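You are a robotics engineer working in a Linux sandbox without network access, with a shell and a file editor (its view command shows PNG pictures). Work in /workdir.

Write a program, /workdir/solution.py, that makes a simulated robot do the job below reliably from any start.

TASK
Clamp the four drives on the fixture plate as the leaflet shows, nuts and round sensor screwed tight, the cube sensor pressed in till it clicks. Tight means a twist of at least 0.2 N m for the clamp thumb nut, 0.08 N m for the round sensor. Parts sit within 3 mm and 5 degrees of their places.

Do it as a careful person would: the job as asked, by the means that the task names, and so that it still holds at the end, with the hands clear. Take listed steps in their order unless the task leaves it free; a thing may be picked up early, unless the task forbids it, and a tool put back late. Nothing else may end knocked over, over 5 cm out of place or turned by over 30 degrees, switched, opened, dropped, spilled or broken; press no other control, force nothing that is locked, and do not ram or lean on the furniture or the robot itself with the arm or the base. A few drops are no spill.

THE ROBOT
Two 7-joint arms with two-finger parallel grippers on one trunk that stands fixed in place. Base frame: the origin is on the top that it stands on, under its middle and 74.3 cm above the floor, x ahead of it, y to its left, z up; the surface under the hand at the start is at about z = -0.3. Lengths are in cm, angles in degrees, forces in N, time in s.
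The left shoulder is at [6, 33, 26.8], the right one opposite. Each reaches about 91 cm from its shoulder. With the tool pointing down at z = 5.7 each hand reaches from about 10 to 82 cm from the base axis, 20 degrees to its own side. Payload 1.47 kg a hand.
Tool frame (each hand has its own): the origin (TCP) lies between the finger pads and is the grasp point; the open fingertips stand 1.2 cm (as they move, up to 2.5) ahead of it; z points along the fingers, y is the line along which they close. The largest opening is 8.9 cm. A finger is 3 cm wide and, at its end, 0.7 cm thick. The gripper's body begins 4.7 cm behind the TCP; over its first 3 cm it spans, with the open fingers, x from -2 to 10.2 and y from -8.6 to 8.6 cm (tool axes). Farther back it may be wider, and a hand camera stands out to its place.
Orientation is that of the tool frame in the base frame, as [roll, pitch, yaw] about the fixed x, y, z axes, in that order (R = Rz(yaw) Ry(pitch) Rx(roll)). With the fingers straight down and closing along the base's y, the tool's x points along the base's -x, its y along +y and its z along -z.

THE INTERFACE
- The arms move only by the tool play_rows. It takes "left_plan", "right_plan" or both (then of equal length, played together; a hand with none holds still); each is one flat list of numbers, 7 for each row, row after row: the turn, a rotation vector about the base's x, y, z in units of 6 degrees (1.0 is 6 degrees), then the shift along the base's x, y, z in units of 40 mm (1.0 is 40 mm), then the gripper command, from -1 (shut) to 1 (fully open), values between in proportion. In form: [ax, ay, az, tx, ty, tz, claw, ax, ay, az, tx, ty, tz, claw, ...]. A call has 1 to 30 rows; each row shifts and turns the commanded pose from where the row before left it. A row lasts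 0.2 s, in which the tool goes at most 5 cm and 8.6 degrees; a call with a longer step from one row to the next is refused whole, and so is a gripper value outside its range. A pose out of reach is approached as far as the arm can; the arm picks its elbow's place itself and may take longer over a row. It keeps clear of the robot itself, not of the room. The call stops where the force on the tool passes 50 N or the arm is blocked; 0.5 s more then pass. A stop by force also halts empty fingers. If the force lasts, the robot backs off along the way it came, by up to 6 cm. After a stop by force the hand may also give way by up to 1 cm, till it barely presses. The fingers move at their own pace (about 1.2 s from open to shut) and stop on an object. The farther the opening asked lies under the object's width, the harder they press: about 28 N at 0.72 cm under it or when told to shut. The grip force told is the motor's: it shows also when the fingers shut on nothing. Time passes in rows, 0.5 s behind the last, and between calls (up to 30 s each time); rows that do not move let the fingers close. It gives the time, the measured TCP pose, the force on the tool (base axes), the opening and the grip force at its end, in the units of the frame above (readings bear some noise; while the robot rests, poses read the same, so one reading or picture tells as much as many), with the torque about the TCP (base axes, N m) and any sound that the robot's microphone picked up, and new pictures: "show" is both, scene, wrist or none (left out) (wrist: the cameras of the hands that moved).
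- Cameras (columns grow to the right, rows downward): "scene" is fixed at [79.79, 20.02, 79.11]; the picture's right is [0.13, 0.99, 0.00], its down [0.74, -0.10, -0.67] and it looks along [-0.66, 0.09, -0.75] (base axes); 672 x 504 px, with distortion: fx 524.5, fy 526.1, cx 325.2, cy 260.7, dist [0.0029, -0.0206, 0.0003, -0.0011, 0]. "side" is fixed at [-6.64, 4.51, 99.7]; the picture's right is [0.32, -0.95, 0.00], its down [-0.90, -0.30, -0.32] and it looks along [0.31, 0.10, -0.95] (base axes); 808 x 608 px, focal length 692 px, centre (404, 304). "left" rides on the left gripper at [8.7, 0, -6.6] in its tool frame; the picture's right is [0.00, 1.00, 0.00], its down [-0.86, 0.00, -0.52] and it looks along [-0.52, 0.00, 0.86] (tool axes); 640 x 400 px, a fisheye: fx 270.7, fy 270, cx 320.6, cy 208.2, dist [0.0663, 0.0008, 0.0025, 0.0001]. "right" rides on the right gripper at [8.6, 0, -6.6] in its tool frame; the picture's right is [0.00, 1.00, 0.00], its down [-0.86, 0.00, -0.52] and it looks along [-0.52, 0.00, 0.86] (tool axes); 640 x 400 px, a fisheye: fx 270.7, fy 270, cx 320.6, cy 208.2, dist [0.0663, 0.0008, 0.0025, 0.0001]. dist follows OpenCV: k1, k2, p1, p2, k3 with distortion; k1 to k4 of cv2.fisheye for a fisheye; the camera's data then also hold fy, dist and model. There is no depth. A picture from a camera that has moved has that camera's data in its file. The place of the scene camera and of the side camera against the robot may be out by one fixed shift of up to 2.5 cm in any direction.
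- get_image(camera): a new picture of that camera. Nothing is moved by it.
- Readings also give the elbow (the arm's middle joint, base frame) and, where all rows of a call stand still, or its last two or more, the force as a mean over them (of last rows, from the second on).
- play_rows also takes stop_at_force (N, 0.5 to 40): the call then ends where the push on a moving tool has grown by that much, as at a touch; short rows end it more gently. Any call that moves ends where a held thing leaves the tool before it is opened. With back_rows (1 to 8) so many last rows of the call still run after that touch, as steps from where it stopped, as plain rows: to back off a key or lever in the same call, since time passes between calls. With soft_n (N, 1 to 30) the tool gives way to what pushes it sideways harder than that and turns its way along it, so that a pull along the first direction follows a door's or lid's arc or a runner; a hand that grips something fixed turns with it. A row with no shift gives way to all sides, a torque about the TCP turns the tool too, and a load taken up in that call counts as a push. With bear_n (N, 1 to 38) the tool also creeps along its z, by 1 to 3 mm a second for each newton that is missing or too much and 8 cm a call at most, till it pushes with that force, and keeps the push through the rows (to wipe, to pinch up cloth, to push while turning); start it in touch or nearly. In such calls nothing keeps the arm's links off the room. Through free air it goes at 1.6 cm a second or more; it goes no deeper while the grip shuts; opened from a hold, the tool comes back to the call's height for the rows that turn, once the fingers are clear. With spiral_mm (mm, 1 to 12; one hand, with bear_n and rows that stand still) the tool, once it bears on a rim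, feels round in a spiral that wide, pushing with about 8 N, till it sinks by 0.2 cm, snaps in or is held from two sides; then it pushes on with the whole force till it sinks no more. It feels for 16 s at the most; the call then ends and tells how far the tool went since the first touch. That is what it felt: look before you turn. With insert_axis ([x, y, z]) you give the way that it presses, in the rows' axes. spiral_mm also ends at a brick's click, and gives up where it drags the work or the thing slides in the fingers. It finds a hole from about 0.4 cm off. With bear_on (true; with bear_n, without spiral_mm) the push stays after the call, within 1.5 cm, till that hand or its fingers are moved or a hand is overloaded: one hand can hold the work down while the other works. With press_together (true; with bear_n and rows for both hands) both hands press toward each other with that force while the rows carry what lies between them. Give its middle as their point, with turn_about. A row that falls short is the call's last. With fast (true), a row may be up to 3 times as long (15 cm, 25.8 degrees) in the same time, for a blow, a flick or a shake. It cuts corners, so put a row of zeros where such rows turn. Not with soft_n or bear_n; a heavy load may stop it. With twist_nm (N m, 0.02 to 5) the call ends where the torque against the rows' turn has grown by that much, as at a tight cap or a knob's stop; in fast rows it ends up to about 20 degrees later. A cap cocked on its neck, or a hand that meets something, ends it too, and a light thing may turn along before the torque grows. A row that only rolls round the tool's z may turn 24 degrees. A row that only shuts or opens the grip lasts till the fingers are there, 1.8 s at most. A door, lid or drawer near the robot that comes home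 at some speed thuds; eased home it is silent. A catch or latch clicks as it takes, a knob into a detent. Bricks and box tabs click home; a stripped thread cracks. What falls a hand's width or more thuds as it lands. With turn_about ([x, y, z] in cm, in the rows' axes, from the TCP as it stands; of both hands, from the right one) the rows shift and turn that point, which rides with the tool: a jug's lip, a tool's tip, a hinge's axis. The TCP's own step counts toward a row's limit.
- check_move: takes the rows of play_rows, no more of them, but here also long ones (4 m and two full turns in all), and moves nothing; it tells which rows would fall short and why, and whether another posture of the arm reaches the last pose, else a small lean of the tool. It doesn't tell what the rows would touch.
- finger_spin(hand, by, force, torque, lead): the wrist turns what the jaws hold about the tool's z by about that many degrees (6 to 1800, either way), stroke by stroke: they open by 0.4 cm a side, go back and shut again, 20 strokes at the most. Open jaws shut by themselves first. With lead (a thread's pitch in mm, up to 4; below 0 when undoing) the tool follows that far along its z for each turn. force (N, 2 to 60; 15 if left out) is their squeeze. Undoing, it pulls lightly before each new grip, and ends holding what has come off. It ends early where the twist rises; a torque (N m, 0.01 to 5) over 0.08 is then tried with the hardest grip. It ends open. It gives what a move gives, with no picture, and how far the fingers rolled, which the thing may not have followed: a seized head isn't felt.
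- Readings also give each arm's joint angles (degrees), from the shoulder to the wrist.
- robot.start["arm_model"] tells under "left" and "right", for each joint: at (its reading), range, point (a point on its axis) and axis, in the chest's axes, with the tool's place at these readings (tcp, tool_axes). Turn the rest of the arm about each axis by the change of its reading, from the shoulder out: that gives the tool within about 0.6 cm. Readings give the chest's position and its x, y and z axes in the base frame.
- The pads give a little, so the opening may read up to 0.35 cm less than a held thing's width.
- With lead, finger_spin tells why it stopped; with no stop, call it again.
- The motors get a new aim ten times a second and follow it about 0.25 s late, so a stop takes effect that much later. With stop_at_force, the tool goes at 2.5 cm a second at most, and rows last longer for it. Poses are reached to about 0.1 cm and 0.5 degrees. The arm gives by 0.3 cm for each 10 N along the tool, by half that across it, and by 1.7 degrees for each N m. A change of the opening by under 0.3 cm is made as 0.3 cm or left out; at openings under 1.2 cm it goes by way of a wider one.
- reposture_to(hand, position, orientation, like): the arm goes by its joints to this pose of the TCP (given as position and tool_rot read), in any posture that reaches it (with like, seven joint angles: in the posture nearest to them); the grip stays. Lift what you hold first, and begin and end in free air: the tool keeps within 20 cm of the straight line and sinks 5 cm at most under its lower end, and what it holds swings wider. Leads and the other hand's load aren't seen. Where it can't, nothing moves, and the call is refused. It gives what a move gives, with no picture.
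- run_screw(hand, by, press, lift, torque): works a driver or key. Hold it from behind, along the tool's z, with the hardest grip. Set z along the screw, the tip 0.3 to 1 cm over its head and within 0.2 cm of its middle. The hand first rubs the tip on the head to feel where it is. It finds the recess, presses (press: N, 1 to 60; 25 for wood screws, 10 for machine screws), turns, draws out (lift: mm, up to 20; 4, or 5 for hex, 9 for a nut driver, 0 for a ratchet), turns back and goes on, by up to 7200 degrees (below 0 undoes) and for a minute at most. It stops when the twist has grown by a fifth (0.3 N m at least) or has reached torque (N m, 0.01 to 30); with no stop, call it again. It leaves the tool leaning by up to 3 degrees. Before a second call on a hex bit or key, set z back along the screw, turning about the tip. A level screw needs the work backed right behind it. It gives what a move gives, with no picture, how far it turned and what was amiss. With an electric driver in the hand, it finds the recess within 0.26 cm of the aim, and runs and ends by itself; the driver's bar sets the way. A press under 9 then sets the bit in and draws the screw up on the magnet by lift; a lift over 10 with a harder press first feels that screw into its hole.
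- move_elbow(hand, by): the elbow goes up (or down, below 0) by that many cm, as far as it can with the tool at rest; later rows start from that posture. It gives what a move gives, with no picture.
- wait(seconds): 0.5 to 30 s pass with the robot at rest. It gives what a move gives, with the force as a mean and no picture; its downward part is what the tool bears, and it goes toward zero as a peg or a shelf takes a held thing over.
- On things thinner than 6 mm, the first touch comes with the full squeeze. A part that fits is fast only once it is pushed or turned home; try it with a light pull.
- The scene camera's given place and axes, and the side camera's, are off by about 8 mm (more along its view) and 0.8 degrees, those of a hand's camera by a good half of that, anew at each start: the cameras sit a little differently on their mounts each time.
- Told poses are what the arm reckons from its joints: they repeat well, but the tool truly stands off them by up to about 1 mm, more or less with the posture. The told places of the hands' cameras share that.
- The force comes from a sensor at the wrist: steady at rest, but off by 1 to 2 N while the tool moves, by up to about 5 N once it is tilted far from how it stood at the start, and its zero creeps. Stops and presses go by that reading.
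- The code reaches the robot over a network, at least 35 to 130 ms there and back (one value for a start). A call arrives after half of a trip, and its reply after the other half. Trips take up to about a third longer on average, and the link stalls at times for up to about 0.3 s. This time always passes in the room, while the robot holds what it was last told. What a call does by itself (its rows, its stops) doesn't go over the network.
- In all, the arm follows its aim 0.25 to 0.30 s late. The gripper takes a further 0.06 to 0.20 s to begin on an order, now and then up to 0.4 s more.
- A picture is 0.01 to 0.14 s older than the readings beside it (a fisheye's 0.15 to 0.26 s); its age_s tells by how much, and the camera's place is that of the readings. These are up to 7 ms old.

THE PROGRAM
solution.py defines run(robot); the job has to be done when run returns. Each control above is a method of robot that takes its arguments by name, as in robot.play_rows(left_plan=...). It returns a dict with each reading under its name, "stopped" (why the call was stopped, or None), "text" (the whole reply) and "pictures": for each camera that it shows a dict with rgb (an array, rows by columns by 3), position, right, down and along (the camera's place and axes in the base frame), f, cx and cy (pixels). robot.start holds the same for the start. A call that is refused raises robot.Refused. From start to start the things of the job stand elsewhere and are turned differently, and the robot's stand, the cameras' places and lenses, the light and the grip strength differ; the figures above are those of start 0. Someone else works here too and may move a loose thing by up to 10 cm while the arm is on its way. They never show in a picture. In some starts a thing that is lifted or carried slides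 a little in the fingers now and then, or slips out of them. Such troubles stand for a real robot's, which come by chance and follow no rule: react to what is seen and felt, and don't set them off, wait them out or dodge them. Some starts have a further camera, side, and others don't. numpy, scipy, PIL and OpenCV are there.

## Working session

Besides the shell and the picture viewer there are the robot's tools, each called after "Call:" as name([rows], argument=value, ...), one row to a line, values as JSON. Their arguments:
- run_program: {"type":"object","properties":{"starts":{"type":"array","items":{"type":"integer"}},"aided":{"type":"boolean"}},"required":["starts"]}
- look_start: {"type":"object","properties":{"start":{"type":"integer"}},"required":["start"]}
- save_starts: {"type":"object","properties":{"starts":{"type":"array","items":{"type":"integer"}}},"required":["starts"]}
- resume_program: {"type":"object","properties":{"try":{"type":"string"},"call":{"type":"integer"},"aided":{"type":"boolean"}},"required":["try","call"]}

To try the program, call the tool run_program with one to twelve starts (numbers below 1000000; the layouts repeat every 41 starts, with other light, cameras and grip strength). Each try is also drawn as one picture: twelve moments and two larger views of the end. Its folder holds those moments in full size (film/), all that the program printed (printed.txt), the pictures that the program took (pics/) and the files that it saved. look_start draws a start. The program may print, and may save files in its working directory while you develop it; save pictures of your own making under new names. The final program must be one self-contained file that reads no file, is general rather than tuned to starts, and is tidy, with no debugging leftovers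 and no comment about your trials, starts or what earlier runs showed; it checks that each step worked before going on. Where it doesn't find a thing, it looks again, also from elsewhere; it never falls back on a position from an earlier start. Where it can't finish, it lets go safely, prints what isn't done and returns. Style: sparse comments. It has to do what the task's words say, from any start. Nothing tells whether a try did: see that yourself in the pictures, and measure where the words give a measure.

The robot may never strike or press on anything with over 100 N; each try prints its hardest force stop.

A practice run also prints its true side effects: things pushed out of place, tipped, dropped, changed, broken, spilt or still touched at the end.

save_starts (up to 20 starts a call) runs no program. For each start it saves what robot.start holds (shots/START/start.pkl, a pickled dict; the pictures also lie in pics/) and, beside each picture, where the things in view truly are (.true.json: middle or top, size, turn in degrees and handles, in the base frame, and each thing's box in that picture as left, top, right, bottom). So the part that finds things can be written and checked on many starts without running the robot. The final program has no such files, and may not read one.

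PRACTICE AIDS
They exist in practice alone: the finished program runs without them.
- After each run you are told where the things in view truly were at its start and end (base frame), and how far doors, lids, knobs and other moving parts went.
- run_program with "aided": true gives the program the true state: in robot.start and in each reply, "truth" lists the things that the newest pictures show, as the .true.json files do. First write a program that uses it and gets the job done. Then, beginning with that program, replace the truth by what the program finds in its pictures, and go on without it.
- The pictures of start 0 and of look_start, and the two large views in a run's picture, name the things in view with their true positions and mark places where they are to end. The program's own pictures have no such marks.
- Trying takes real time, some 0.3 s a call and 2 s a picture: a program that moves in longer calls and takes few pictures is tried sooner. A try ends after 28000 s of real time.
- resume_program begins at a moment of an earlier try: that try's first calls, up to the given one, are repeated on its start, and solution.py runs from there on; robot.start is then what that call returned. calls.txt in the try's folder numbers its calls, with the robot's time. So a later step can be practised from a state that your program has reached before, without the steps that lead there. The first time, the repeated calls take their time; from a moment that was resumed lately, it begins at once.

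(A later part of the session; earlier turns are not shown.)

Call:
run_program(starts=[157,169,170,171,172,173,174,175,176,177,178,179])

```text
start 157: the program ran to its end; ended at 1411 s after 655 calls; force stops 0; side effects: none; picture: runs/050_start157/film.png
truly, at the start (base frame, cm): fixture plate middle [27.0, 11.8, 5.4], turned -93.0 degrees; comb block middle [46.0, 10.8, 1.3], turned -86.0 degrees; comb block middle [44.3, -13.8, 1.3], turned 74.0 degrees; red test drive middle [24.3, 28.0, 3.9], turned -95.0 degrees; yellow test drive middle [24.7, 33.2, 3.9], turned -95.0 degrees; blue test drive middle [24.1, 25.4, 3.9], turned -95.0 degrees; green test drive middle [24.5, 30.6, 3.9], turned -95.0 degrees; spacer sleeve middle [35.7, -4.4, 4.1], turned -98.0 degrees; spacer sleeve middle [34.9, -10.0, 4.1], turned -98.0 degrees; clamp bar middle [39.9, 12.4, 0.6], turned -102.0 degrees; clamp thumb nut middle [15.0, 13.1, 0.8], turned 177.0 degrees; clamp thumb nut middle [6.8, 7.6, 0.8], turned -146.0 degrees; round sensor middle [14.0, 8.6, 0.7], turned 120.0 degrees; cube sensor middle [23.1, 0.4, 0.9], turned 85.0 degrees; drive fixture leaflet middle [59.3, 9.9, 13.1], turned -93.0 degrees; drive holder middle [24.4, 29.3, 1.0], turned -95.0 degrees
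truly, at the end (base frame, cm): fixture plate middle [26.9, 11.6, 5.4], turned -93.0 degrees; comb block middle [22.1, 11.9, 2.6], turned -93.0 degrees; comb block middle [31.8, 11.3, 2.6], turned 87.0 degrees; red test drive middle [27.1, 15.6, 5.4], turned -94.0 degrees; yellow test drive middle [27.0, 12.9, 5.4], turned -94.0 degrees; blue test drive middle [26.8, 10.3, 5.4], turned -94.0 degrees; green test drive middle [26.7, 7.8, 5.4], turned -94.0 degrees; spacer sleeve middle [27.3, 18.7, 5.3], turned -94.0 degrees; spacer sleeve middle [26.4, 4.4, 5.3], turned -89.0 degrees; clamp bar middle [26.9, 11.6, 9.7], turned -93.0 degrees; clamp thumb nut middle [27.3, 18.8, 11.1], turned -140.0 degrees; clamp thumb nut middle [26.5, 4.4, 11.1], turned -151.0 degrees; round sensor middle [21.3, 4.5, 3.8], turned -49.0 degrees; cube sensor middle [26.9, 11.6, 11.2], turned -93.0 degrees
Trying again: the round sensor slipped out of the fingers.
The fixture is built.

start 169: the program ran to its end; ended at 1449 s after 668 calls; force stops 0; side effects: none; picture: runs/050_start169/film.png
truly, at the start (base frame, cm): fixture plate middle [28.1, 16.5, 4.6], turned -90.0 degrees; comb block middle [43.0, 36.1, 0.5], turned -159.0 degrees; comb block middle [42.0, 20.0, 0.5], turned -81.0 degrees; red test drive middle [26.6, 32.8, 3.1], turned -98.0 degrees; yellow test drive middle [27.3, 37.9, 3.1], turned -98.0 degrees; blue test drive middle [26.2, 30.2, 3.1], turned -98.0 degrees; green test drive middle [26.9, 35.3, 3.1], turned -98.0 degrees; spacer sleeve middle [38.6, 2.4, 3.3], turned -87.0 degrees; spacer sleeve middle [38.8, -3.2, 3.3], turned -87.0 degrees; clamp bar middle [10.4, 16.5, -0.2], turned -48.0 degrees; clamp thumb nut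 middle [43.1, -12.9, 0.0], turned 138.0 degrees; clamp thumb nut middle [16.4, 5.7, 0.0], turned 173.0 degrees; round sensor middle [19.2, -0.6, -0.1], turned 82.0 degrees; cube sensor middle [32.6, -9.5, -0.2], turned 66.0 degrees; drive holder middle [26.7, 34.1, 0.2], turned -98.0 degrees; peg board middle [32.5, -0.7, 0.1], turned -87.0 degrees
truly, at the end (base frame, cm): fixture plate middle [27.8, 16.3, 4.6], turned -92.0 degrees; comb block middle [22.9, 16.5, 1.8], turned -91.0 degrees; comb block middle [32.7, 16.1, 1.8], turned 89.0 degrees; red test drive middle [27.9, 20.2, 4.6], turned -92.0 degrees; yellow test drive middle [27.8, 17.6, 4.6], turned -92.0 degrees; blue test drive middle [27.7, 15.0, 4.6], turned -92.0 degrees; green test drive middle [27.7, 12.4, 4.6], turned -92.0 degrees; spacer sleeve middle [27.9, 23.5, 4.5], turned -93.0 degrees; spacer sleeve middle [27.6, 9.1, 4.5], turned -99.0 degrees; clamp bar middle [27.8, 16.3, 8.9], turned -92.0 degrees; clamp thumb nut middle [27.6, 9.1, 10.3], turned 30.0 degrees; clamp thumb nut middle [28.0, 23.5, 10.3], turned 146.0 degrees; round sensor middle [22.4, 9.1, 3.0], turned -24.0 degrees; cube sensor middle [27.8, 16.3, 10.4], turned -92.0 degrees
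Trying again: the first comb slipped out of the fingers.
Trying again: the second thumb nut slipped out of the fingers.
Trying again: the second thumb nut is no longer where it was.
The fixture is built.

start 170: the program ran to its end; ended at 1447 s after 595 calls; force stops 0; side effects: none; picture: runs/050_start170/film.png
truly, at the start (base frame, cm): fixture plate middle [23.4, 46.2, 5.6], turned -177.0 degrees; comb block middle [38.4, 64.2, 1.5], turned 79.0 degrees; comb block middle [44.7, 46.1, 1.5], turned -90.0 degrees; red test drive middle [18.5, 63.3, 4.1], turned -129.0 degrees; yellow test drive middle [21.8, 67.4, 4.1], turned -129.0 degrees; blue test drive middle [16.9, 61.3, 4.1], turned -129.0 degrees; green test drive middle [20.2, 65.3, 4.1], turned -129.0 degrees; spacer sleeve middle [43.0, 32.6, 4.2], turned -97.0 degrees; spacer sleeve middle [42.3, 27.0, 4.2], turned -97.0 degrees; clamp bar middle [38.5, 48.1, 0.8], turned -98.0 degrees; clamp thumb nut middle [22.8, 31.3, 0.9], turned -82.0 degrees; clamp thumb nut middle [22.7, 23.6, 0.9], turned -43.0 degrees; round sensor middle [35.9, 29.6, 1.5], turned -82.0 degrees; cube sensor middle [35.1, 21.9, 0.8], turned -126.0 degrees; memory strip middle [29.3, 10.2, 2.1], turned -3.0 degrees; memory strip middle [29.4, 12.6, 2.1], turned -3.0 degrees
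truly, at the end (base frame, cm): fixture plate middle [23.4, 46.2, 5.6], turned -177.0 degrees; comb block middle [23.7, 41.3, 2.8], turned 3.0 degrees; comb block middle [23.2, 51.1, 2.8], turned -177.0 degrees; red test drive middle [27.3, 46.5, 5.6], turned -177.0 degrees; yellow test drive middle [24.8, 46.2, 5.6], turned -177.0 degrees; blue test drive middle [22.1, 46.1, 5.6], turned -177.0 degrees; green test drive middle [19.6, 45.9, 5.6], turned -177.0 degrees; spacer sleeve middle [30.6, 46.6, 5.4], turned -93.0 degrees; spacer sleeve middle [16.2, 45.8, 5.4], turned -147.0 degrees; clamp bar middle [23.5, 46.2, 9.9], turned -177.0 degrees; clamp thumb nut middle [16.2, 45.8, 11.2], turned -89.0 degrees; clamp thumb nut middle [30.6, 46.6, 11.2], turned -61.0 degrees; round sensor middle [15.7, 51.0, 3.9], turned -58.0 degrees; cube sensor middle [23.5, 46.2, 11.4], turned 94.0 degrees; drive holder middle [19.3, 64.3, 1.2], turned -129.0 degrees
The fixture is built.

start 171: the program ran to its end; ended at 1180 s after 527 calls; force stops 0; side effects: none; picture: runs/050_start171/film.png
truly, at the start (base frame, cm): fixture plate middle [23.2, 18.3, 5.6], turned -160.0 degrees; comb block middle [40.5, 39.4, 1.5], turned -71.0 degrees; comb block middle [45.0, 22.7, 1.5], turned -106.0 degrees; red test drive middle [20.7, 35.5, 4.1], turned -70.0 degrees; yellow test drive middle [19.0, 40.4, 4.1], turned -70.0 degrees; blue test drive middle [21.6, 33.0, 4.1], turned -70.0 degrees; green test drive middle [19.9, 37.9, 4.1], turned -70.0 degrees; spacer sleeve middle [43.1, 2.1, 4.2], turned -92.0 degrees; spacer sleeve middle [42.9, -3.5, 4.2], turned -92.0 degrees; clamp bar middle [38.6, 23.7, 0.8], turned -86.0 degrees; clamp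 thumb nut middle [32.4, 3.9, 1.5], turned 177.0 degrees; clamp thumb nut middle [31.1, -4.5, 1.5], turned 75.0 degrees; round sensor middle [25.6, -2.2, 0.8], turned 139.0 degrees; cube sensor middle [37.9, 12.1, 0.8], turned -83.0 degrees; peg board middle [36.8, -0.5, 1.1], turned -92.0 degrees; memory strip middle [33.6, -9.8, 2.1], turned 4.0 degrees
truly, at the end (base frame, cm): fixture plate middle [22.8, 18.6, 5.6], turned -162.0 degrees; comb block middle [24.4, 13.9, 2.8], turned 18.0 degrees; comb block middle [21.3, 23.2, 2.8], turned -162.0 degrees; red test drive middle [26.5, 19.8, 5.6], turned -161.0 degrees; yellow test drive middle [24.1, 19.0, 5.6], turned -162.0 degrees; blue test drive middle [21.6, 18.2, 5.6], turned -162.0 degrees; green test drive middle [19.1, 17.3, 5.6], turned -161.0 degrees; spacer sleeve middle [29.7, 20.9, 5.4], turned -101.0 degrees; spacer sleeve middle [16.0, 16.3, 5.4], turned -109.0 degrees; clamp bar middle [22.9, 18.6, 9.9], turned -162.0 degrees; clamp thumb nut middle [16.0, 16.3, 11.2], turned 154.0 degrees; clamp thumb nut middle [29.7, 20.8, 11.2], turned 66.0 degrees; round sensor middle [14.2, 21.1, 3.9], turned 120.0 degrees; cube sensor middle [22.9, 18.6, 11.4], turned 109.0 degrees
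The fixture is built.

start 172: the program ran to its end; ended at 1436 s after 648 calls; force stops 0; side effects: none; picture: runs/050_start172/film.png
truly, at the start (base frame, cm): fixture plate middle [23.0, 15.9, 5.3], turned 158.0 degrees; comb block middle [37.5, 7.0, 1.2], turned 69.0 degrees; comb block middle [45.8, 14.3, 1.2], turned 82.0 degrees; red test drive middle [27.2, 31.2, 3.8], turned -96.0 degrees; yellow test drive middle [27.7, 36.4, 3.8], turned -96.0 degrees; blue test drive middle [26.9, 28.7, 3.8], turned -96.0 degrees; green test drive middle [27.4, 33.8, 3.8], turned -96.0 degrees; spacer sleeve middle [35.2, -4.2, 4.0], turned -92.0 degrees; spacer sleeve middle [35.0, -9.8, 4.0], turned -92.0 degrees; clamp bar middle [40.4, 24.0, 0.5], turned 88.0 degrees; clamp thumb nut middle [8.4, 4.4, 0.7], turned -99.0 degrees; clamp thumb nut middle [22.9, -5.3, 1.3], turned -116.0 degrees; round sensor middle [44.0, 2.5, 0.6], turned 76.0 degrees; cube sensor middle [28.1, 1.8, 0.5], turned 63.0 degrees; drive fixture leaflet middle [58.4, 10.6, 13.0], turned -95.0 degrees; peg board middle [28.9, -6.8, 0.8], turned -92.0 degrees
truly, at the end (base frame, cm): fixture plate middle [22.9, 15.9, 5.3], turned 158.0 degrees; comb block middle [24.7, 20.4, 2.5], turned 158.0 degrees; comb block middle [21.0, 11.3, 2.5], turned -22.0 degrees; red test drive middle [26.5, 14.3, 5.3], turned 158.0 degrees; yellow test drive middle [24.0, 15.3, 5.3], turned 158.0 degrees; blue test drive middle [21.7, 16.3, 5.3], turned 158.0 degrees; green test drive middle [19.2, 17.4, 5.3], turned 158.0 degrees; spacer sleeve middle [29.6, 13.1, 5.2], turned -87.0 degrees; spacer sleeve middle [16.3, 18.6, 5.2], turned -90.0 degrees; clamp bar middle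 [22.9, 15.8, 9.6], turned 158.0 degrees; clamp thumb nut middle [16.3, 18.6, 11.0], turned -141.0 degrees; clamp thumb nut middle [29.6, 13.2, 11.0], turned -140.0 degrees; round sensor middle [18.0, 23.5, 3.7], turned 171.0 degrees; cube sensor middle [22.9, 15.8, 11.1], turned -112.0 degrees
The fixture is built.

start 173: the program ran to its end; ended at 1565 s after 739 calls; force stops 0; side effects: none; picture: runs/050_start173/film.png
truly, at the start (base frame, cm): fixture plate middle [28.4, 16.5, 5.2], turned -97.0 degrees; comb block middle [48.2, 18.4, 1.1], turned -101.0 degrees; comb block middle [45.4, 4.2, 1.1], turned -87.0 degrees; red test drive middle [31.7, 31.6, 3.7], turned -100.0 degrees; yellow test drive middle [32.6, 36.8, 3.7], turned -100.0 degrees; blue test drive middle [31.3, 29.1, 3.7], turned -100.0 degrees; green test drive middle [32.2, 34.2, 3.7], turned -100.0 degrees; spacer sleeve middle [33.0, -1.4, 3.9], turned -93.0 degrees; spacer sleeve middle [32.7, -7.0, 3.9], turned -93.0 degrees; clamp bar middle [40.0, 15.1, 0.4], turned -97.0 degrees; clamp thumb nut middle [46.6, -13.8, 0.6], turned 176.0 degrees; clamp thumb nut middle [14.0, 15.2, 0.6], turned -46.0 degrees; round sensor middle [42.7, 32.6, 0.5], turned 172.0 degrees; cube sensor middle [39.7, -2.1, 0.4], turned -128.0 degrees; drive fixture leaflet middle [60.6, 12.7, 12.9], turned -97.0 degrees; peg board middle [26.7, -3.9, 0.7], turned -93.0 degrees
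truly, at the end (base frame, cm): fixture plate middle [28.3, 16.6, 5.2], turned -97.0 degrees; comb block middle [33.2, 16.0, 2.4], turned 83.0 degrees; comb block middle [23.5, 17.2, 2.4], turned -97.0 degrees; red test drive middle [28.8, 20.4, 5.2], turned -97.0 degrees; yellow test drive middle [28.5, 17.9, 5.2], turned -97.0 degrees; blue test drive middle [28.2, 15.3, 5.2], turned -97.0 degrees; green test drive middle [27.9, 12.7, 5.2], turned -97.0 degrees; spacer sleeve middle [29.3, 23.8, 5.1], turned -93.0 degrees; spacer sleeve middle [27.4, 9.5, 5.1], turned -90.0 degrees; clamp bar middle [28.4, 16.5, 9.5], turned -97.0 degrees; clamp thumb nut middle [29.3, 23.7, 10.9], turned 154.0 degrees; clamp thumb nut middle [27.4, 9.5, 10.9], turned -88.0 degrees; round sensor middle [22.2, 9.9, 3.6], turned -11.0 degrees; cube sensor middle [28.4, 16.5, 11.0], turned 83.0 degrees
Trying again: the first sleeve is no longer where it was.
Trying again: the clamp bar slipped out of the fingers.
Trying again: the cube sensor slipped out of the fingers.
Trying again: the cube sensor slipped out of the fingers.
The fixture is built.

start 174: the program ran to its end; ended at 1457 s after 653 calls; force stops 0; side effects: none; picture: runs/050_start174/film.png
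truly, at the start (base frame, cm): fixture plate middle [29.3, 11.4, 4.7], turned -92.0 degrees; comb block middle [41.6, 26.9, 0.6], turned -158.0 degrees; comb block middle [46.6, 1.0, 0.6], turned -74.0 degrees; red test drive middle [28.4, 27.7, 3.2], turned -88.0 degrees; yellow test drive middle [28.2, 32.9, 3.2], turned -88.0 degrees; blue test drive middle [28.5, 25.1, 3.2], turned -88.0 degrees; green test drive middle [28.3, 30.3, 3.2], turned -88.0 degrees; spacer sleeve middle [37.2, -3.8, 3.4], turned -92.0 degrees; spacer sleeve middle [37.0, -9.4, 3.4], turned -92.0 degrees; clamp bar middle [40.1, 9.4, 0.0], turned -92.0 degrees; clamp thumb nut middle [12.5, -2.5, 0.1], turned 111.0 degrees; clamp thumb nut middle [47.1, -9.6, 0.1], turned -26.0 degrees; round sensor middle [18.2, -16.6, 0.0], turned 119.0 degrees; cube sensor middle [25.7, -5.7, 0.5], turned -1.0 degrees; peg board middle [30.9, -6.4, 0.2], turned -92.0 degrees; memory strip middle [30.5, -18.9, 1.3], turned -2.0 degrees
truly, at the end (base frame, cm): fixture plate middle [29.1, 11.6, 4.7], turned -93.0 degrees; comb block middle [34.0, 11.3, 1.9], turned 87.0 degrees; comb block middle [24.3, 11.9, 1.9], turned -93.0 degrees; red test drive middle [29.4, 15.5, 4.7], turned -94.0 degrees; yellow test drive middle [29.2, 13.0, 4.7], turned -93.0 degrees; blue test drive middle [29.1, 10.4, 4.7], turned -93.0 degrees; green test drive middle [28.9, 7.7, 4.7], turned -93.0 degrees; spacer sleeve middle [29.5, 18.8, 4.6], turned -92.0 degrees; spacer sleeve middle [28.6, 4.4, 4.6], turned -87.0 degrees; clamp bar middle [29.2, 11.6, 9.1], turned -94.0 degrees; clamp thumb nut middle [29.5, 18.8, 10.4], turned 92.0 degrees; clamp thumb nut middle [28.7, 4.4, 10.4], turned -38.0 degrees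; round sensor middle [23.5, 4.5, 3.1], turned 105.0 degrees; cube sensor middle [29.2, 11.6, 10.5], turned 87.0 degrees
The fixture is built.

start 175: the program ran to its end; ended at 1234 s after 564 calls; force stops 0; side effects: none; picture: runs/050_start175/film.png
truly, at the start (base frame, cm): fixture plate middle [21.0, 15.5, 5.2], turned -83.0 degrees; comb block middle [39.1, 31.3, 1.1], turned 124.0 degrees; comb block middle [42.2, -5.1, 1.1], turned -93.0 degrees; red test drive middle [25.1, 31.7, 3.7], turned -92.0 degrees; yellow test drive middle [25.3, 36.9, 3.7], turned -92.0 degrees; blue test drive middle [25.1, 29.1, 3.7], turned -92.0 degrees; green test drive middle [25.2, 34.3, 3.7], turned -92.0 degrees; spacer sleeve middle [34.6, 0.1, 3.8], turned -93.0 degrees; spacer sleeve middle [34.3, -5.5, 3.8], turned -93.0 degrees; clamp bar middle [38.7, 15.1, 0.4], turned -135.0 degrees; clamp thumb nut middle [33.5, -10.5, 0.5], turned -4.0 degrees; clamp thumb nut middle [15.4, -5.2, 0.5], turned 134.0 degrees; round sensor middle [26.7, 1.5, 1.1], turned -21.0 degrees; cube sensor middle [26.6, -4.5, 1.0], turned 31.0 degrees; drive fixture leaflet middle [58.2, 12.8, 12.9], turned -91.0 degrees; peg board middle [28.3, -2.4, 0.7], turned -93.0 degrees
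truly, at the end (base frame, cm): fixture plate middle [21.0, 15.4, 5.2], turned -82.0 degrees; comb block middle [16.2, 14.7, 2.4], turned -82.0 degrees; comb block middle [25.8, 16.0, 2.4], turned 98.0 degrees; red test drive middle [20.5, 19.2, 5.2], turned -82.0 degrees; yellow test drive middle [20.8, 16.6, 5.2], turned -82.0 degrees; blue test drive middle [21.2, 14.0, 5.2], turned -82.0 degrees; green test drive middle [21.5, 11.4, 5.2], turned -82.0 degrees; spacer sleeve middle [20.1, 22.6, 5.0], turned -80.0 degrees; spacer sleeve middle [21.9, 8.3, 5.0], turned -74.0 degrees; clamp bar middle [21.0, 15.3, 9.5], turned -82.0 degrees; clamp thumb nut middle [22.0, 8.3, 10.8], turned -13.0 degrees; clamp thumb nut middle [20.1, 22.5, 10.8], turned 91.0 degrees; round sensor middle [16.9, 7.4, 3.6], turned -35.0 degrees; cube sensor middle [21.0, 15.3, 11.0], turned 98.0 degrees
The fixture is built.

start 176: the program ran to its end; ended at 1292 s after 554 calls; force stops 0; side effects: none; picture: runs/050_start176/film.png
truly, at the start (base frame, cm): fixture plate middle [25.6, 14.9, 4.9], turned 15.0 degrees; comb block middle [49.2, 24.3, 0.8], turned 100.0 degrees; comb block middle [47.0, 2.5, 0.8], turned 84.0 degrees; red test drive middle [31.8, 29.4, 3.4], turned -92.0 degrees; yellow test drive middle [32.0, 34.6, 3.4], turned -92.0 degrees; blue test drive middle [31.7, 26.8, 3.4], turned -92.0 degrees; green test drive middle [31.9, 32.0, 3.4], turned -92.0 degrees; spacer sleeve middle [29.3, -0.2, 3.6], turned -71.0 degrees; spacer sleeve middle [31.1, -5.5, 3.6], turned -71.0 degrees; clamp bar middle [41.1, 14.9, 0.2], turned -87.0 degrees; clamp thumb nut middle [44.5, -6.3, 0.3], turned 69.0 degrees; clamp thumb nut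 middle [21.6, -0.6, 0.9], turned 169.0 degrees; round sensor middle [13.3, -15.5, 0.2], turned -6.0 degrees; cube sensor middle [49.2, 14.8, 0.1], turned -124.0 degrees; drive holder middle [31.9, 30.7, 0.5], turned -92.0 degrees; drive fixture leaflet middle [62.9, 11.4, 12.6], turned -92.0 degrees
truly, at the end (base frame, cm): fixture plate middle [25.6, 14.8, 4.9], turned 16.0 degrees; comb block middle [24.2, 19.5, 2.1], turned -164.0 degrees; comb block middle [26.9, 10.1, 2.1], turned 16.0 degrees; red test drive middle [21.7, 13.7, 4.9], turned 16.0 degrees; yellow test drive middle [24.3, 14.3, 4.9], turned 16.0 degrees; blue test drive middle [26.8, 15.0, 4.9], turned 16.0 degrees; green test drive middle [29.3, 15.8, 4.9], turned 16.0 degrees; spacer sleeve middle [18.6, 12.8, 4.8], turned -80.0 degrees; spacer sleeve middle [32.4, 16.7, 4.8], turned -81.0 degrees; clamp bar middle [25.5, 14.7, 9.3], turned -164.0 degrees; clamp thumb nut middle [32.5, 16.8, 10.6], turned 44.0 degrees; clamp thumb nut middle [18.6, 12.8, 10.6], turned 172.0 degrees; round sensor middle [34.1, 11.9, 3.3], turned 133.0 degrees; cube sensor middle [25.5, 14.7, 10.7], turned 106.0 degrees
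The fixture is built.

start 177: the program ran to its end; ended at 1408 s after 614 calls; force stops 0; side effects: none; picture: runs/050_start177/film.png
truly, at the start (base frame, cm): fixture plate middle [25.4, 15.7, 5.0], turned 167.0 degrees; comb block middle [46.2, 34.3, 0.9], turned -79.0 degrees; comb block middle [43.4, 6.4, 0.9], turned 88.0 degrees; red test drive middle [27.9, 34.7, 3.5], turned -96.0 degrees; yellow test drive middle [28.5, 39.9, 3.5], turned -96.0 degrees; blue test drive middle [27.6, 32.1, 3.5], turned -96.0 degrees; green test drive middle [28.2, 37.3, 3.5], turned -96.0 degrees; spacer sleeve middle [36.8, 3.3, 3.7], turned -94.0 degrees; spacer sleeve middle [36.4, -2.3, 3.7], turned -94.0 degrees; clamp bar middle [39.3, 17.0, 0.3], turned -90.0 degrees; clamp thumb nut middle [3.2, 10.7, 0.4], turned -25.0 degrees; clamp thumb nut middle [44.1, -5.1, 0.4], turned -39.0 degrees; round sensor middle [39.8, 35.8, 0.3], turned 39.0 degrees; cube sensor middle [16.7, -0.6, 0.2], turned 80.0 degrees; peg board middle [30.4, 0.9, 0.5], turned -94.0 degrees; drive fixture leaflet middle [61.5, 16.5, 12.7], turned -94.0 degrees
truly, at the end (base frame, cm): fixture plate middle [25.3, 15.8, 5.0], turned 167.0 degrees; comb block middle [24.1, 11.0, 2.2], turned -13.0 degrees; comb block middle [26.4, 20.6, 2.2], turned 166.0 degrees; red test drive middle [29.0, 14.8, 5.0], turned 166.0 degrees; yellow test drive middle [26.4, 15.5, 5.0], turned 166.0 degrees; blue test drive middle [24.0, 16.0, 5.0], turned 166.0 degrees; green test drive middle [21.4, 16.6, 5.0], turned 166.0 degrees; spacer sleeve middle [32.2, 14.1, 4.9], turned -96.0 degrees; spacer sleeve middle [18.3, 17.5, 4.9], turned -103.0 degrees; clamp bar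 middle [25.2, 15.9, 9.4], turned -13.0 degrees; clamp thumb nut middle [18.3, 17.5, 10.7], turned -135.0 degrees; clamp thumb nut middle [32.3, 14.1, 10.7], turned -40.0 degrees; round sensor middle [19.3, 22.6, 3.4], turned -29.0 degrees; cube sensor middle [25.2, 15.9, 10.8], turned -13.0 degrees
Trying again: the first comb is no longer where it was.
The fixture is built.

start 178: the program ran to its end; ended at 1575 s after 695 calls; force stops 0; side effects: none; picture: runs/050_start178/film.png
truly, at the start (base frame, cm): fixture plate middle [20.3, 17.3, 4.7], turned 172.0 degrees; comb block middle [43.6, 21.9, 0.6], turned -115.0 degrees; comb block middle [42.0, 3.8, 0.6], turned 78.0 degrees; red test drive middle [27.0, 31.0, 3.2], turned -105.0 degrees; yellow test drive middle [28.3, 36.0, 3.2], turned -105.0 degrees; blue test drive middle [26.3, 28.5, 3.2], turned -105.0 degrees; green test drive middle [27.7, 33.5, 3.2], turned -105.0 degrees; spacer sleeve middle [32.3, -1.1, 3.3], turned -95.0 degrees; spacer sleeve middle [31.9, -6.7, 3.3], turned -95.0 degrees; clamp bar middle [36.9, 18.8, -0.1], turned -97.0 degrees; clamp thumb nut middle [13.8, -7.8, 0.0], turned -132.0 degrees; clamp thumb nut middle [26.3, -10.2, 0.0], turned -138.0 degrees; round sensor middle [33.8, 5.1, -0.1], turned 124.0 degrees; cube sensor middle [14.4, 6.3, -0.1], turned -150.0 degrees; drive fixture leaflet middle [57.1, 11.9, 12.4], turned -95.0 degrees; peg board middle [25.9, -3.4, 0.2], turned -95.0 degrees
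truly, at the end (base frame, cm): fixture plate middle [23.8, 16.9, 4.7], turned 171.0 degrees; comb block middle [24.5, 21.7, 1.9], turned 171.0 degrees; comb block middle [23.0, 12.1, 1.9], turned -9.0 degrees; red test drive middle [27.6, 16.3, 4.7], turned 171.0 degrees; yellow test drive middle [25.0, 16.7, 4.7], turned 170.0 degrees; blue test drive middle [22.5, 17.1, 4.7], turned 171.0 degrees; green test drive middle [19.9, 17.5, 4.7], turned 171.0 degrees; spacer sleeve middle [30.9, 15.8, 4.5], turned -99.0 degrees; spacer sleeve middle [16.7, 18.0, 4.5], turned -94.0 degrees; clamp bar middle [23.7, 16.9, 9.0], turned -9.0 degrees; clamp thumb nut middle [16.7, 18.1, 10.3], turned -157.0 degrees; clamp thumb nut middle [30.9, 15.8, 10.3], turned -168.0 degrees; round sensor middle [17.3, 23.3, 3.1], turned -154.0 degrees; cube sensor middle [23.7, 16.9, 10.5], turned -99.0 degrees
Trying again: the cube sensor is no longer where it was.
The fixture is built.

start 179: the program ran to its end; ended at 1479 s after 687 calls; force stops 0; side effects: none; picture: runs/050_start179/film.png
truly, at the start (base frame, cm): fixture plate middle [17.4, 13.5, 5.1], turned 114.0 degrees; comb block middle [46.5, 22.6, 1.0], turned -103.0 degrees; comb block middle [46.5, 5.0, 1.0], turned 90.0 degrees; red test drive middle [29.2, 31.2, 3.6], turned -89.0 degrees; yellow test drive middle [29.2, 36.4, 3.6], turned -89.0 degrees; blue test drive middle [29.3, 28.6, 3.6], turned -89.0 degrees; green test drive middle [29.2, 33.8, 3.6], turned -89.0 degrees; spacer sleeve middle [25.8, -2.6, 3.8], turned -93.0 degrees; spacer sleeve middle [25.6, -8.2, 3.8], turned -93.0 degrees; clamp bar middle [40.1, 21.1, 0.3], turned 95.0 degrees; clamp thumb nut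 middle [34.5, -9.6, 0.5], turned -87.0 degrees; clamp thumb nut middle [30.8, 9.8, 0.5], turned -41.0 degrees; round sensor middle [37.1, 1.6, 0.4], turned 167.0 degrees; cube sensor middle [9.4, -8.7, 0.6], turned -171.0 degrees; drive fixture leaflet middle [60.1, 14.0, 12.8], turned -88.0 degrees; memory strip middle [31.0, -17.0, 1.7], turned 2.0 degrees
truly, at the end (base frame, cm): fixture plate middle [17.5, 13.5, 5.1], turned 114.0 degrees; comb block middle [21.9, 15.5, 2.3], turned 114.0 degrees; comb block middle [13.0, 11.6, 2.3], turned -66.0 degrees; red test drive middle [19.0, 10.0, 5.1], turned 114.0 degrees; yellow test drive middle [18.0, 12.5, 5.1], turned 114.0 degrees; blue test drive middle [16.9, 14.8, 5.1], turned 113.0 degrees; green test drive middle [15.8, 17.2, 5.1], turned 114.0 degrees; spacer sleeve middle [20.4, 7.0, 5.0], turned -90.0 degrees; spacer sleeve middle [14.5, 20.2, 5.0], turned -127.0 degrees; clamp bar middle [17.4, 13.6, 9.5], turned 114.0 degrees; clamp thumb nut middle [14.6, 20.1, 10.8], turned -121.0 degrees; clamp thumb nut middle [20.4, 6.9, 10.8], turned -82.0 degrees; round sensor middle [19.3, 22.4, 3.5], turned 158.0 degrees; cube sensor middle [17.4, 13.6, 10.9], turned -156.0 degrees
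Trying again: the first thumb nut is no longer where it was.
Trying again: the cube sensor is no longer where it was.
Trying again: the cube sensor slipped out of the fingers.
The fixture is built.
```

```bash
cd /workdir && cp -r src src_050 && cp solution.py solution_050_clean.py; sed -n 50,100p runs/050_start178/calls.txt | cut -c1-40 | tr '\n' ';'; echo; grep -n "^\s*#" solution.py; grep -n "print(" solution.py; sed -n 1,22p solution.py; grep -n "def plan_tow" -A26 solution.py
```

```text
50 101.1 s wait;51 101.2 s get_image;52 103.8 s play_rows;53 105.3 s play_rows;54 108.5 s play_rows;55 110.1 s play_rows;56 112.1 s play_rows;57 114.5 s reposture_to;58 117.4 s reposture_to;59 119.3 s play_rows;60 120.3 s wait;61 120.5 s get_image;62 123.0 s reposture_to;63 124.1 s wait;64 124.2 s get_image;65 127.2 s reposture_to;66 128.3 s wait;67 128.4 s get_image;68 130.3 s reposture_to;69 131.4 s wait;70 131.5 s get_image;71 139.8 s play_rows;72 141.7 s reposture_to;73 144.2 s reposture_to;74 144.3 s check_move;75 145.4 s wait;76 145.5 s get_image;77 150.2 s play_rows;78 151.3 s wait;79 151.4 s get_image;80 154.0 s play_rows;81 155.4 s play_rows;82 157.2 s play_rows;83 159.4 s play_rows;84 161.9 s reposture_to;85 164.7 s reposture_to;86 164.8 s check_move;87 165.9 s wait;88 166.0 s get_image;89 172.2 s play_rows;90 173.3 s wait;91 173.5 s get_image;92 174.5 s play_rows;93 176.0 s play_rows;94 177.2 s play_rows;95 179.5 s play_rows;96 180.6 s wait;97 180.7 s get_image;98 182.8 s play_rows;99 185.6 s play_rows;100 189.8 s reposture_to;
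21:# ---------------------------------------------------------------- geometry
107:# ---------------------------------------------------------------- arm model
122:# Spheres (x, y, z, radius) that wrap each link, from its joint, with all joints at zero.
133:# Folded further, the forearm comes too near the shoulder.
216:# ---------------------------------------------------------------- shapes of the parts
338:# The leaflet's order, toward the round sensor.
410:# What the two holders come stocked with.
473:# ---------------------------------------------------------------- pictures
590:        # Glare can burn these two white.
595:# ---------------------------------------------------------------- fitting a shape to pictures
606:        # Bright metal mirrors the bench along its lower edges.
689:        # The few edges that alone fix the pose in some direction count for more.
726:# ---------------------------------------------------------------- calibrating the hand cameras
816:# ---------------------------------------------------------------- what stands where
859:# The bench is mapped on a grid; rows run along x and columns along y.
863:# The heights at which a fallen part can come to lie.
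867:# How far from the line between the shoulders the arms may swing.
869:# The robot's mast and the feet of its arms: pose, half size, round.
959:# ---------------------------------------------------------------- moving the arms
1124:            # A load stays over the bench.
1258:# ---------------------------------------------------------------- finding things
1261:# Each kind's telling paint, the least score of a true fit, and the sides that can face up, the usual one first.
1276:# Turns after which a part looks nearly the same.
1342:            # Slanted views show an upright band in front of the foot of its axis.
1392:        # Much else is as dark as a sleeve.
1432:            # A fallen part may lean on something, and a fit can catch on wrong edges.
1528:# ---------------------------------------------------------------- choosing grasps
1532:# How far the hand rolls to either side while it screws a part on, and with how little it can make do.
1545:# For upright parts: ways round, width, lowest height of the pads, spare opening, shifts along the pads, leans.
1733:            # To get round the middle of an upturned nut, the fingertips have to stand out past its rim.
1788:        # Towed from aside its middle, the plate may swing round the stud.
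1797:# ---------------------------------------------------------------- the leaflet's steps
1844:# ---------------------------------------------------------------- keeping track of the parts
1846:# Where each camera goes for the first look round: x, y, z, heading, lean.
2058:# ---------------------------------------------------------------- doing the job
2060:# Where a seat may be from where it is seen: along the pads, across them, and turned (as a shift of the part's ends).
2062:# Torque, lead in mm, most turns.
2186:            # Once past the rim, it is only rubbing on its guide.
2196:            # A thread that has taken holds the part down.
2407:                print(f"Trying again: {trouble}.")
2430:        print(f"Stopping: {trouble}.")
2432:        print(f"Stopping on an error: {error!r}.")
2435:    print("Not done: " + ", ".join(left) + "." if left else "The fixture is built.")
"""Builds the drive fixture: round sensor, combs, drives, sleeves, bar, nuts, cube sensor.

Lengths are in cm. A pose is a 4 x 4 matrix in the base frame unless it says otherwise.
"""
import contextlib
import copy
import functools
import itertools

import cv2
import numpy as np
from scipy import ndimage
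from scipy.spatial.transform import Rotation

X, Y, Z = np.eye(3)
SIDES = (Z, X, -X, Y, -Y, -Z)
HANDS = ("left", "right")
RANDOM = np.random.default_rng(0)


# ---------------------------------------------------------------- geometry

1773:def plan_tow(hands, plate, part, seats):
1774-    """A short slide of the plate, by a stud, that gives the hand more room at a part's seats on it."""
1775-    world, here, stud = hands[0].world, plate.pose, np.array([STUD_X, 0, 6.0])
1776-
1777-    def sweep_at(T):
1778-        with plate.imagined(T):
1779-            return seat_sweep(hands, part, [T @ seat for seat in seats[:3]]) or 0
1780-
1781-    def room_at(T):
1782-        P = apply(T, plate.shape.skin[::3])
1783-        return min(world.distance(P, [plate]).min(), world.robot_distance(P).min(), on_map(world.bare, P).min(), 0.4)
1784-
1785-    goals, sweep_now, room_now = [], sweep_at(here), room_at(here)
1786-    for way, length in itertools.product(ANY_WAY, (1.5, 2.5, 3.8)):
1787-        slide = length * turn(Z, way)[:3, 0]
1788-        # Towed from aside its middle, the plate may swing round the stud.
1789-        ends = [here @ pose(slide) @ about(stud, turn(Z, rate * slide[1])) for rate in (0, 4.7)]
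1790-        sweep = min(map(room_at, ends)) > room_now - 0.2 and min(map(sweep_at, ends))
1791-        if sweep > sweep_now:
1792-            goals.append((ends[0], length + abs(slide[1]) / 2 - sweep / 2))
1793-    grasps = [Grasp(stud, -Z, turn(Z, way)[:3, 1], 0.8, 1.6, 0) for way in ANY_WAY]
1794-    return choose(hands, plate, grasps, goals, 0, lambda goal: 0)
1795-
1796-
1797-# ---------------------------------------------------------------- the leaflet's steps
1798-
1799-FASTENED = ("round", "nut", "cube")
```

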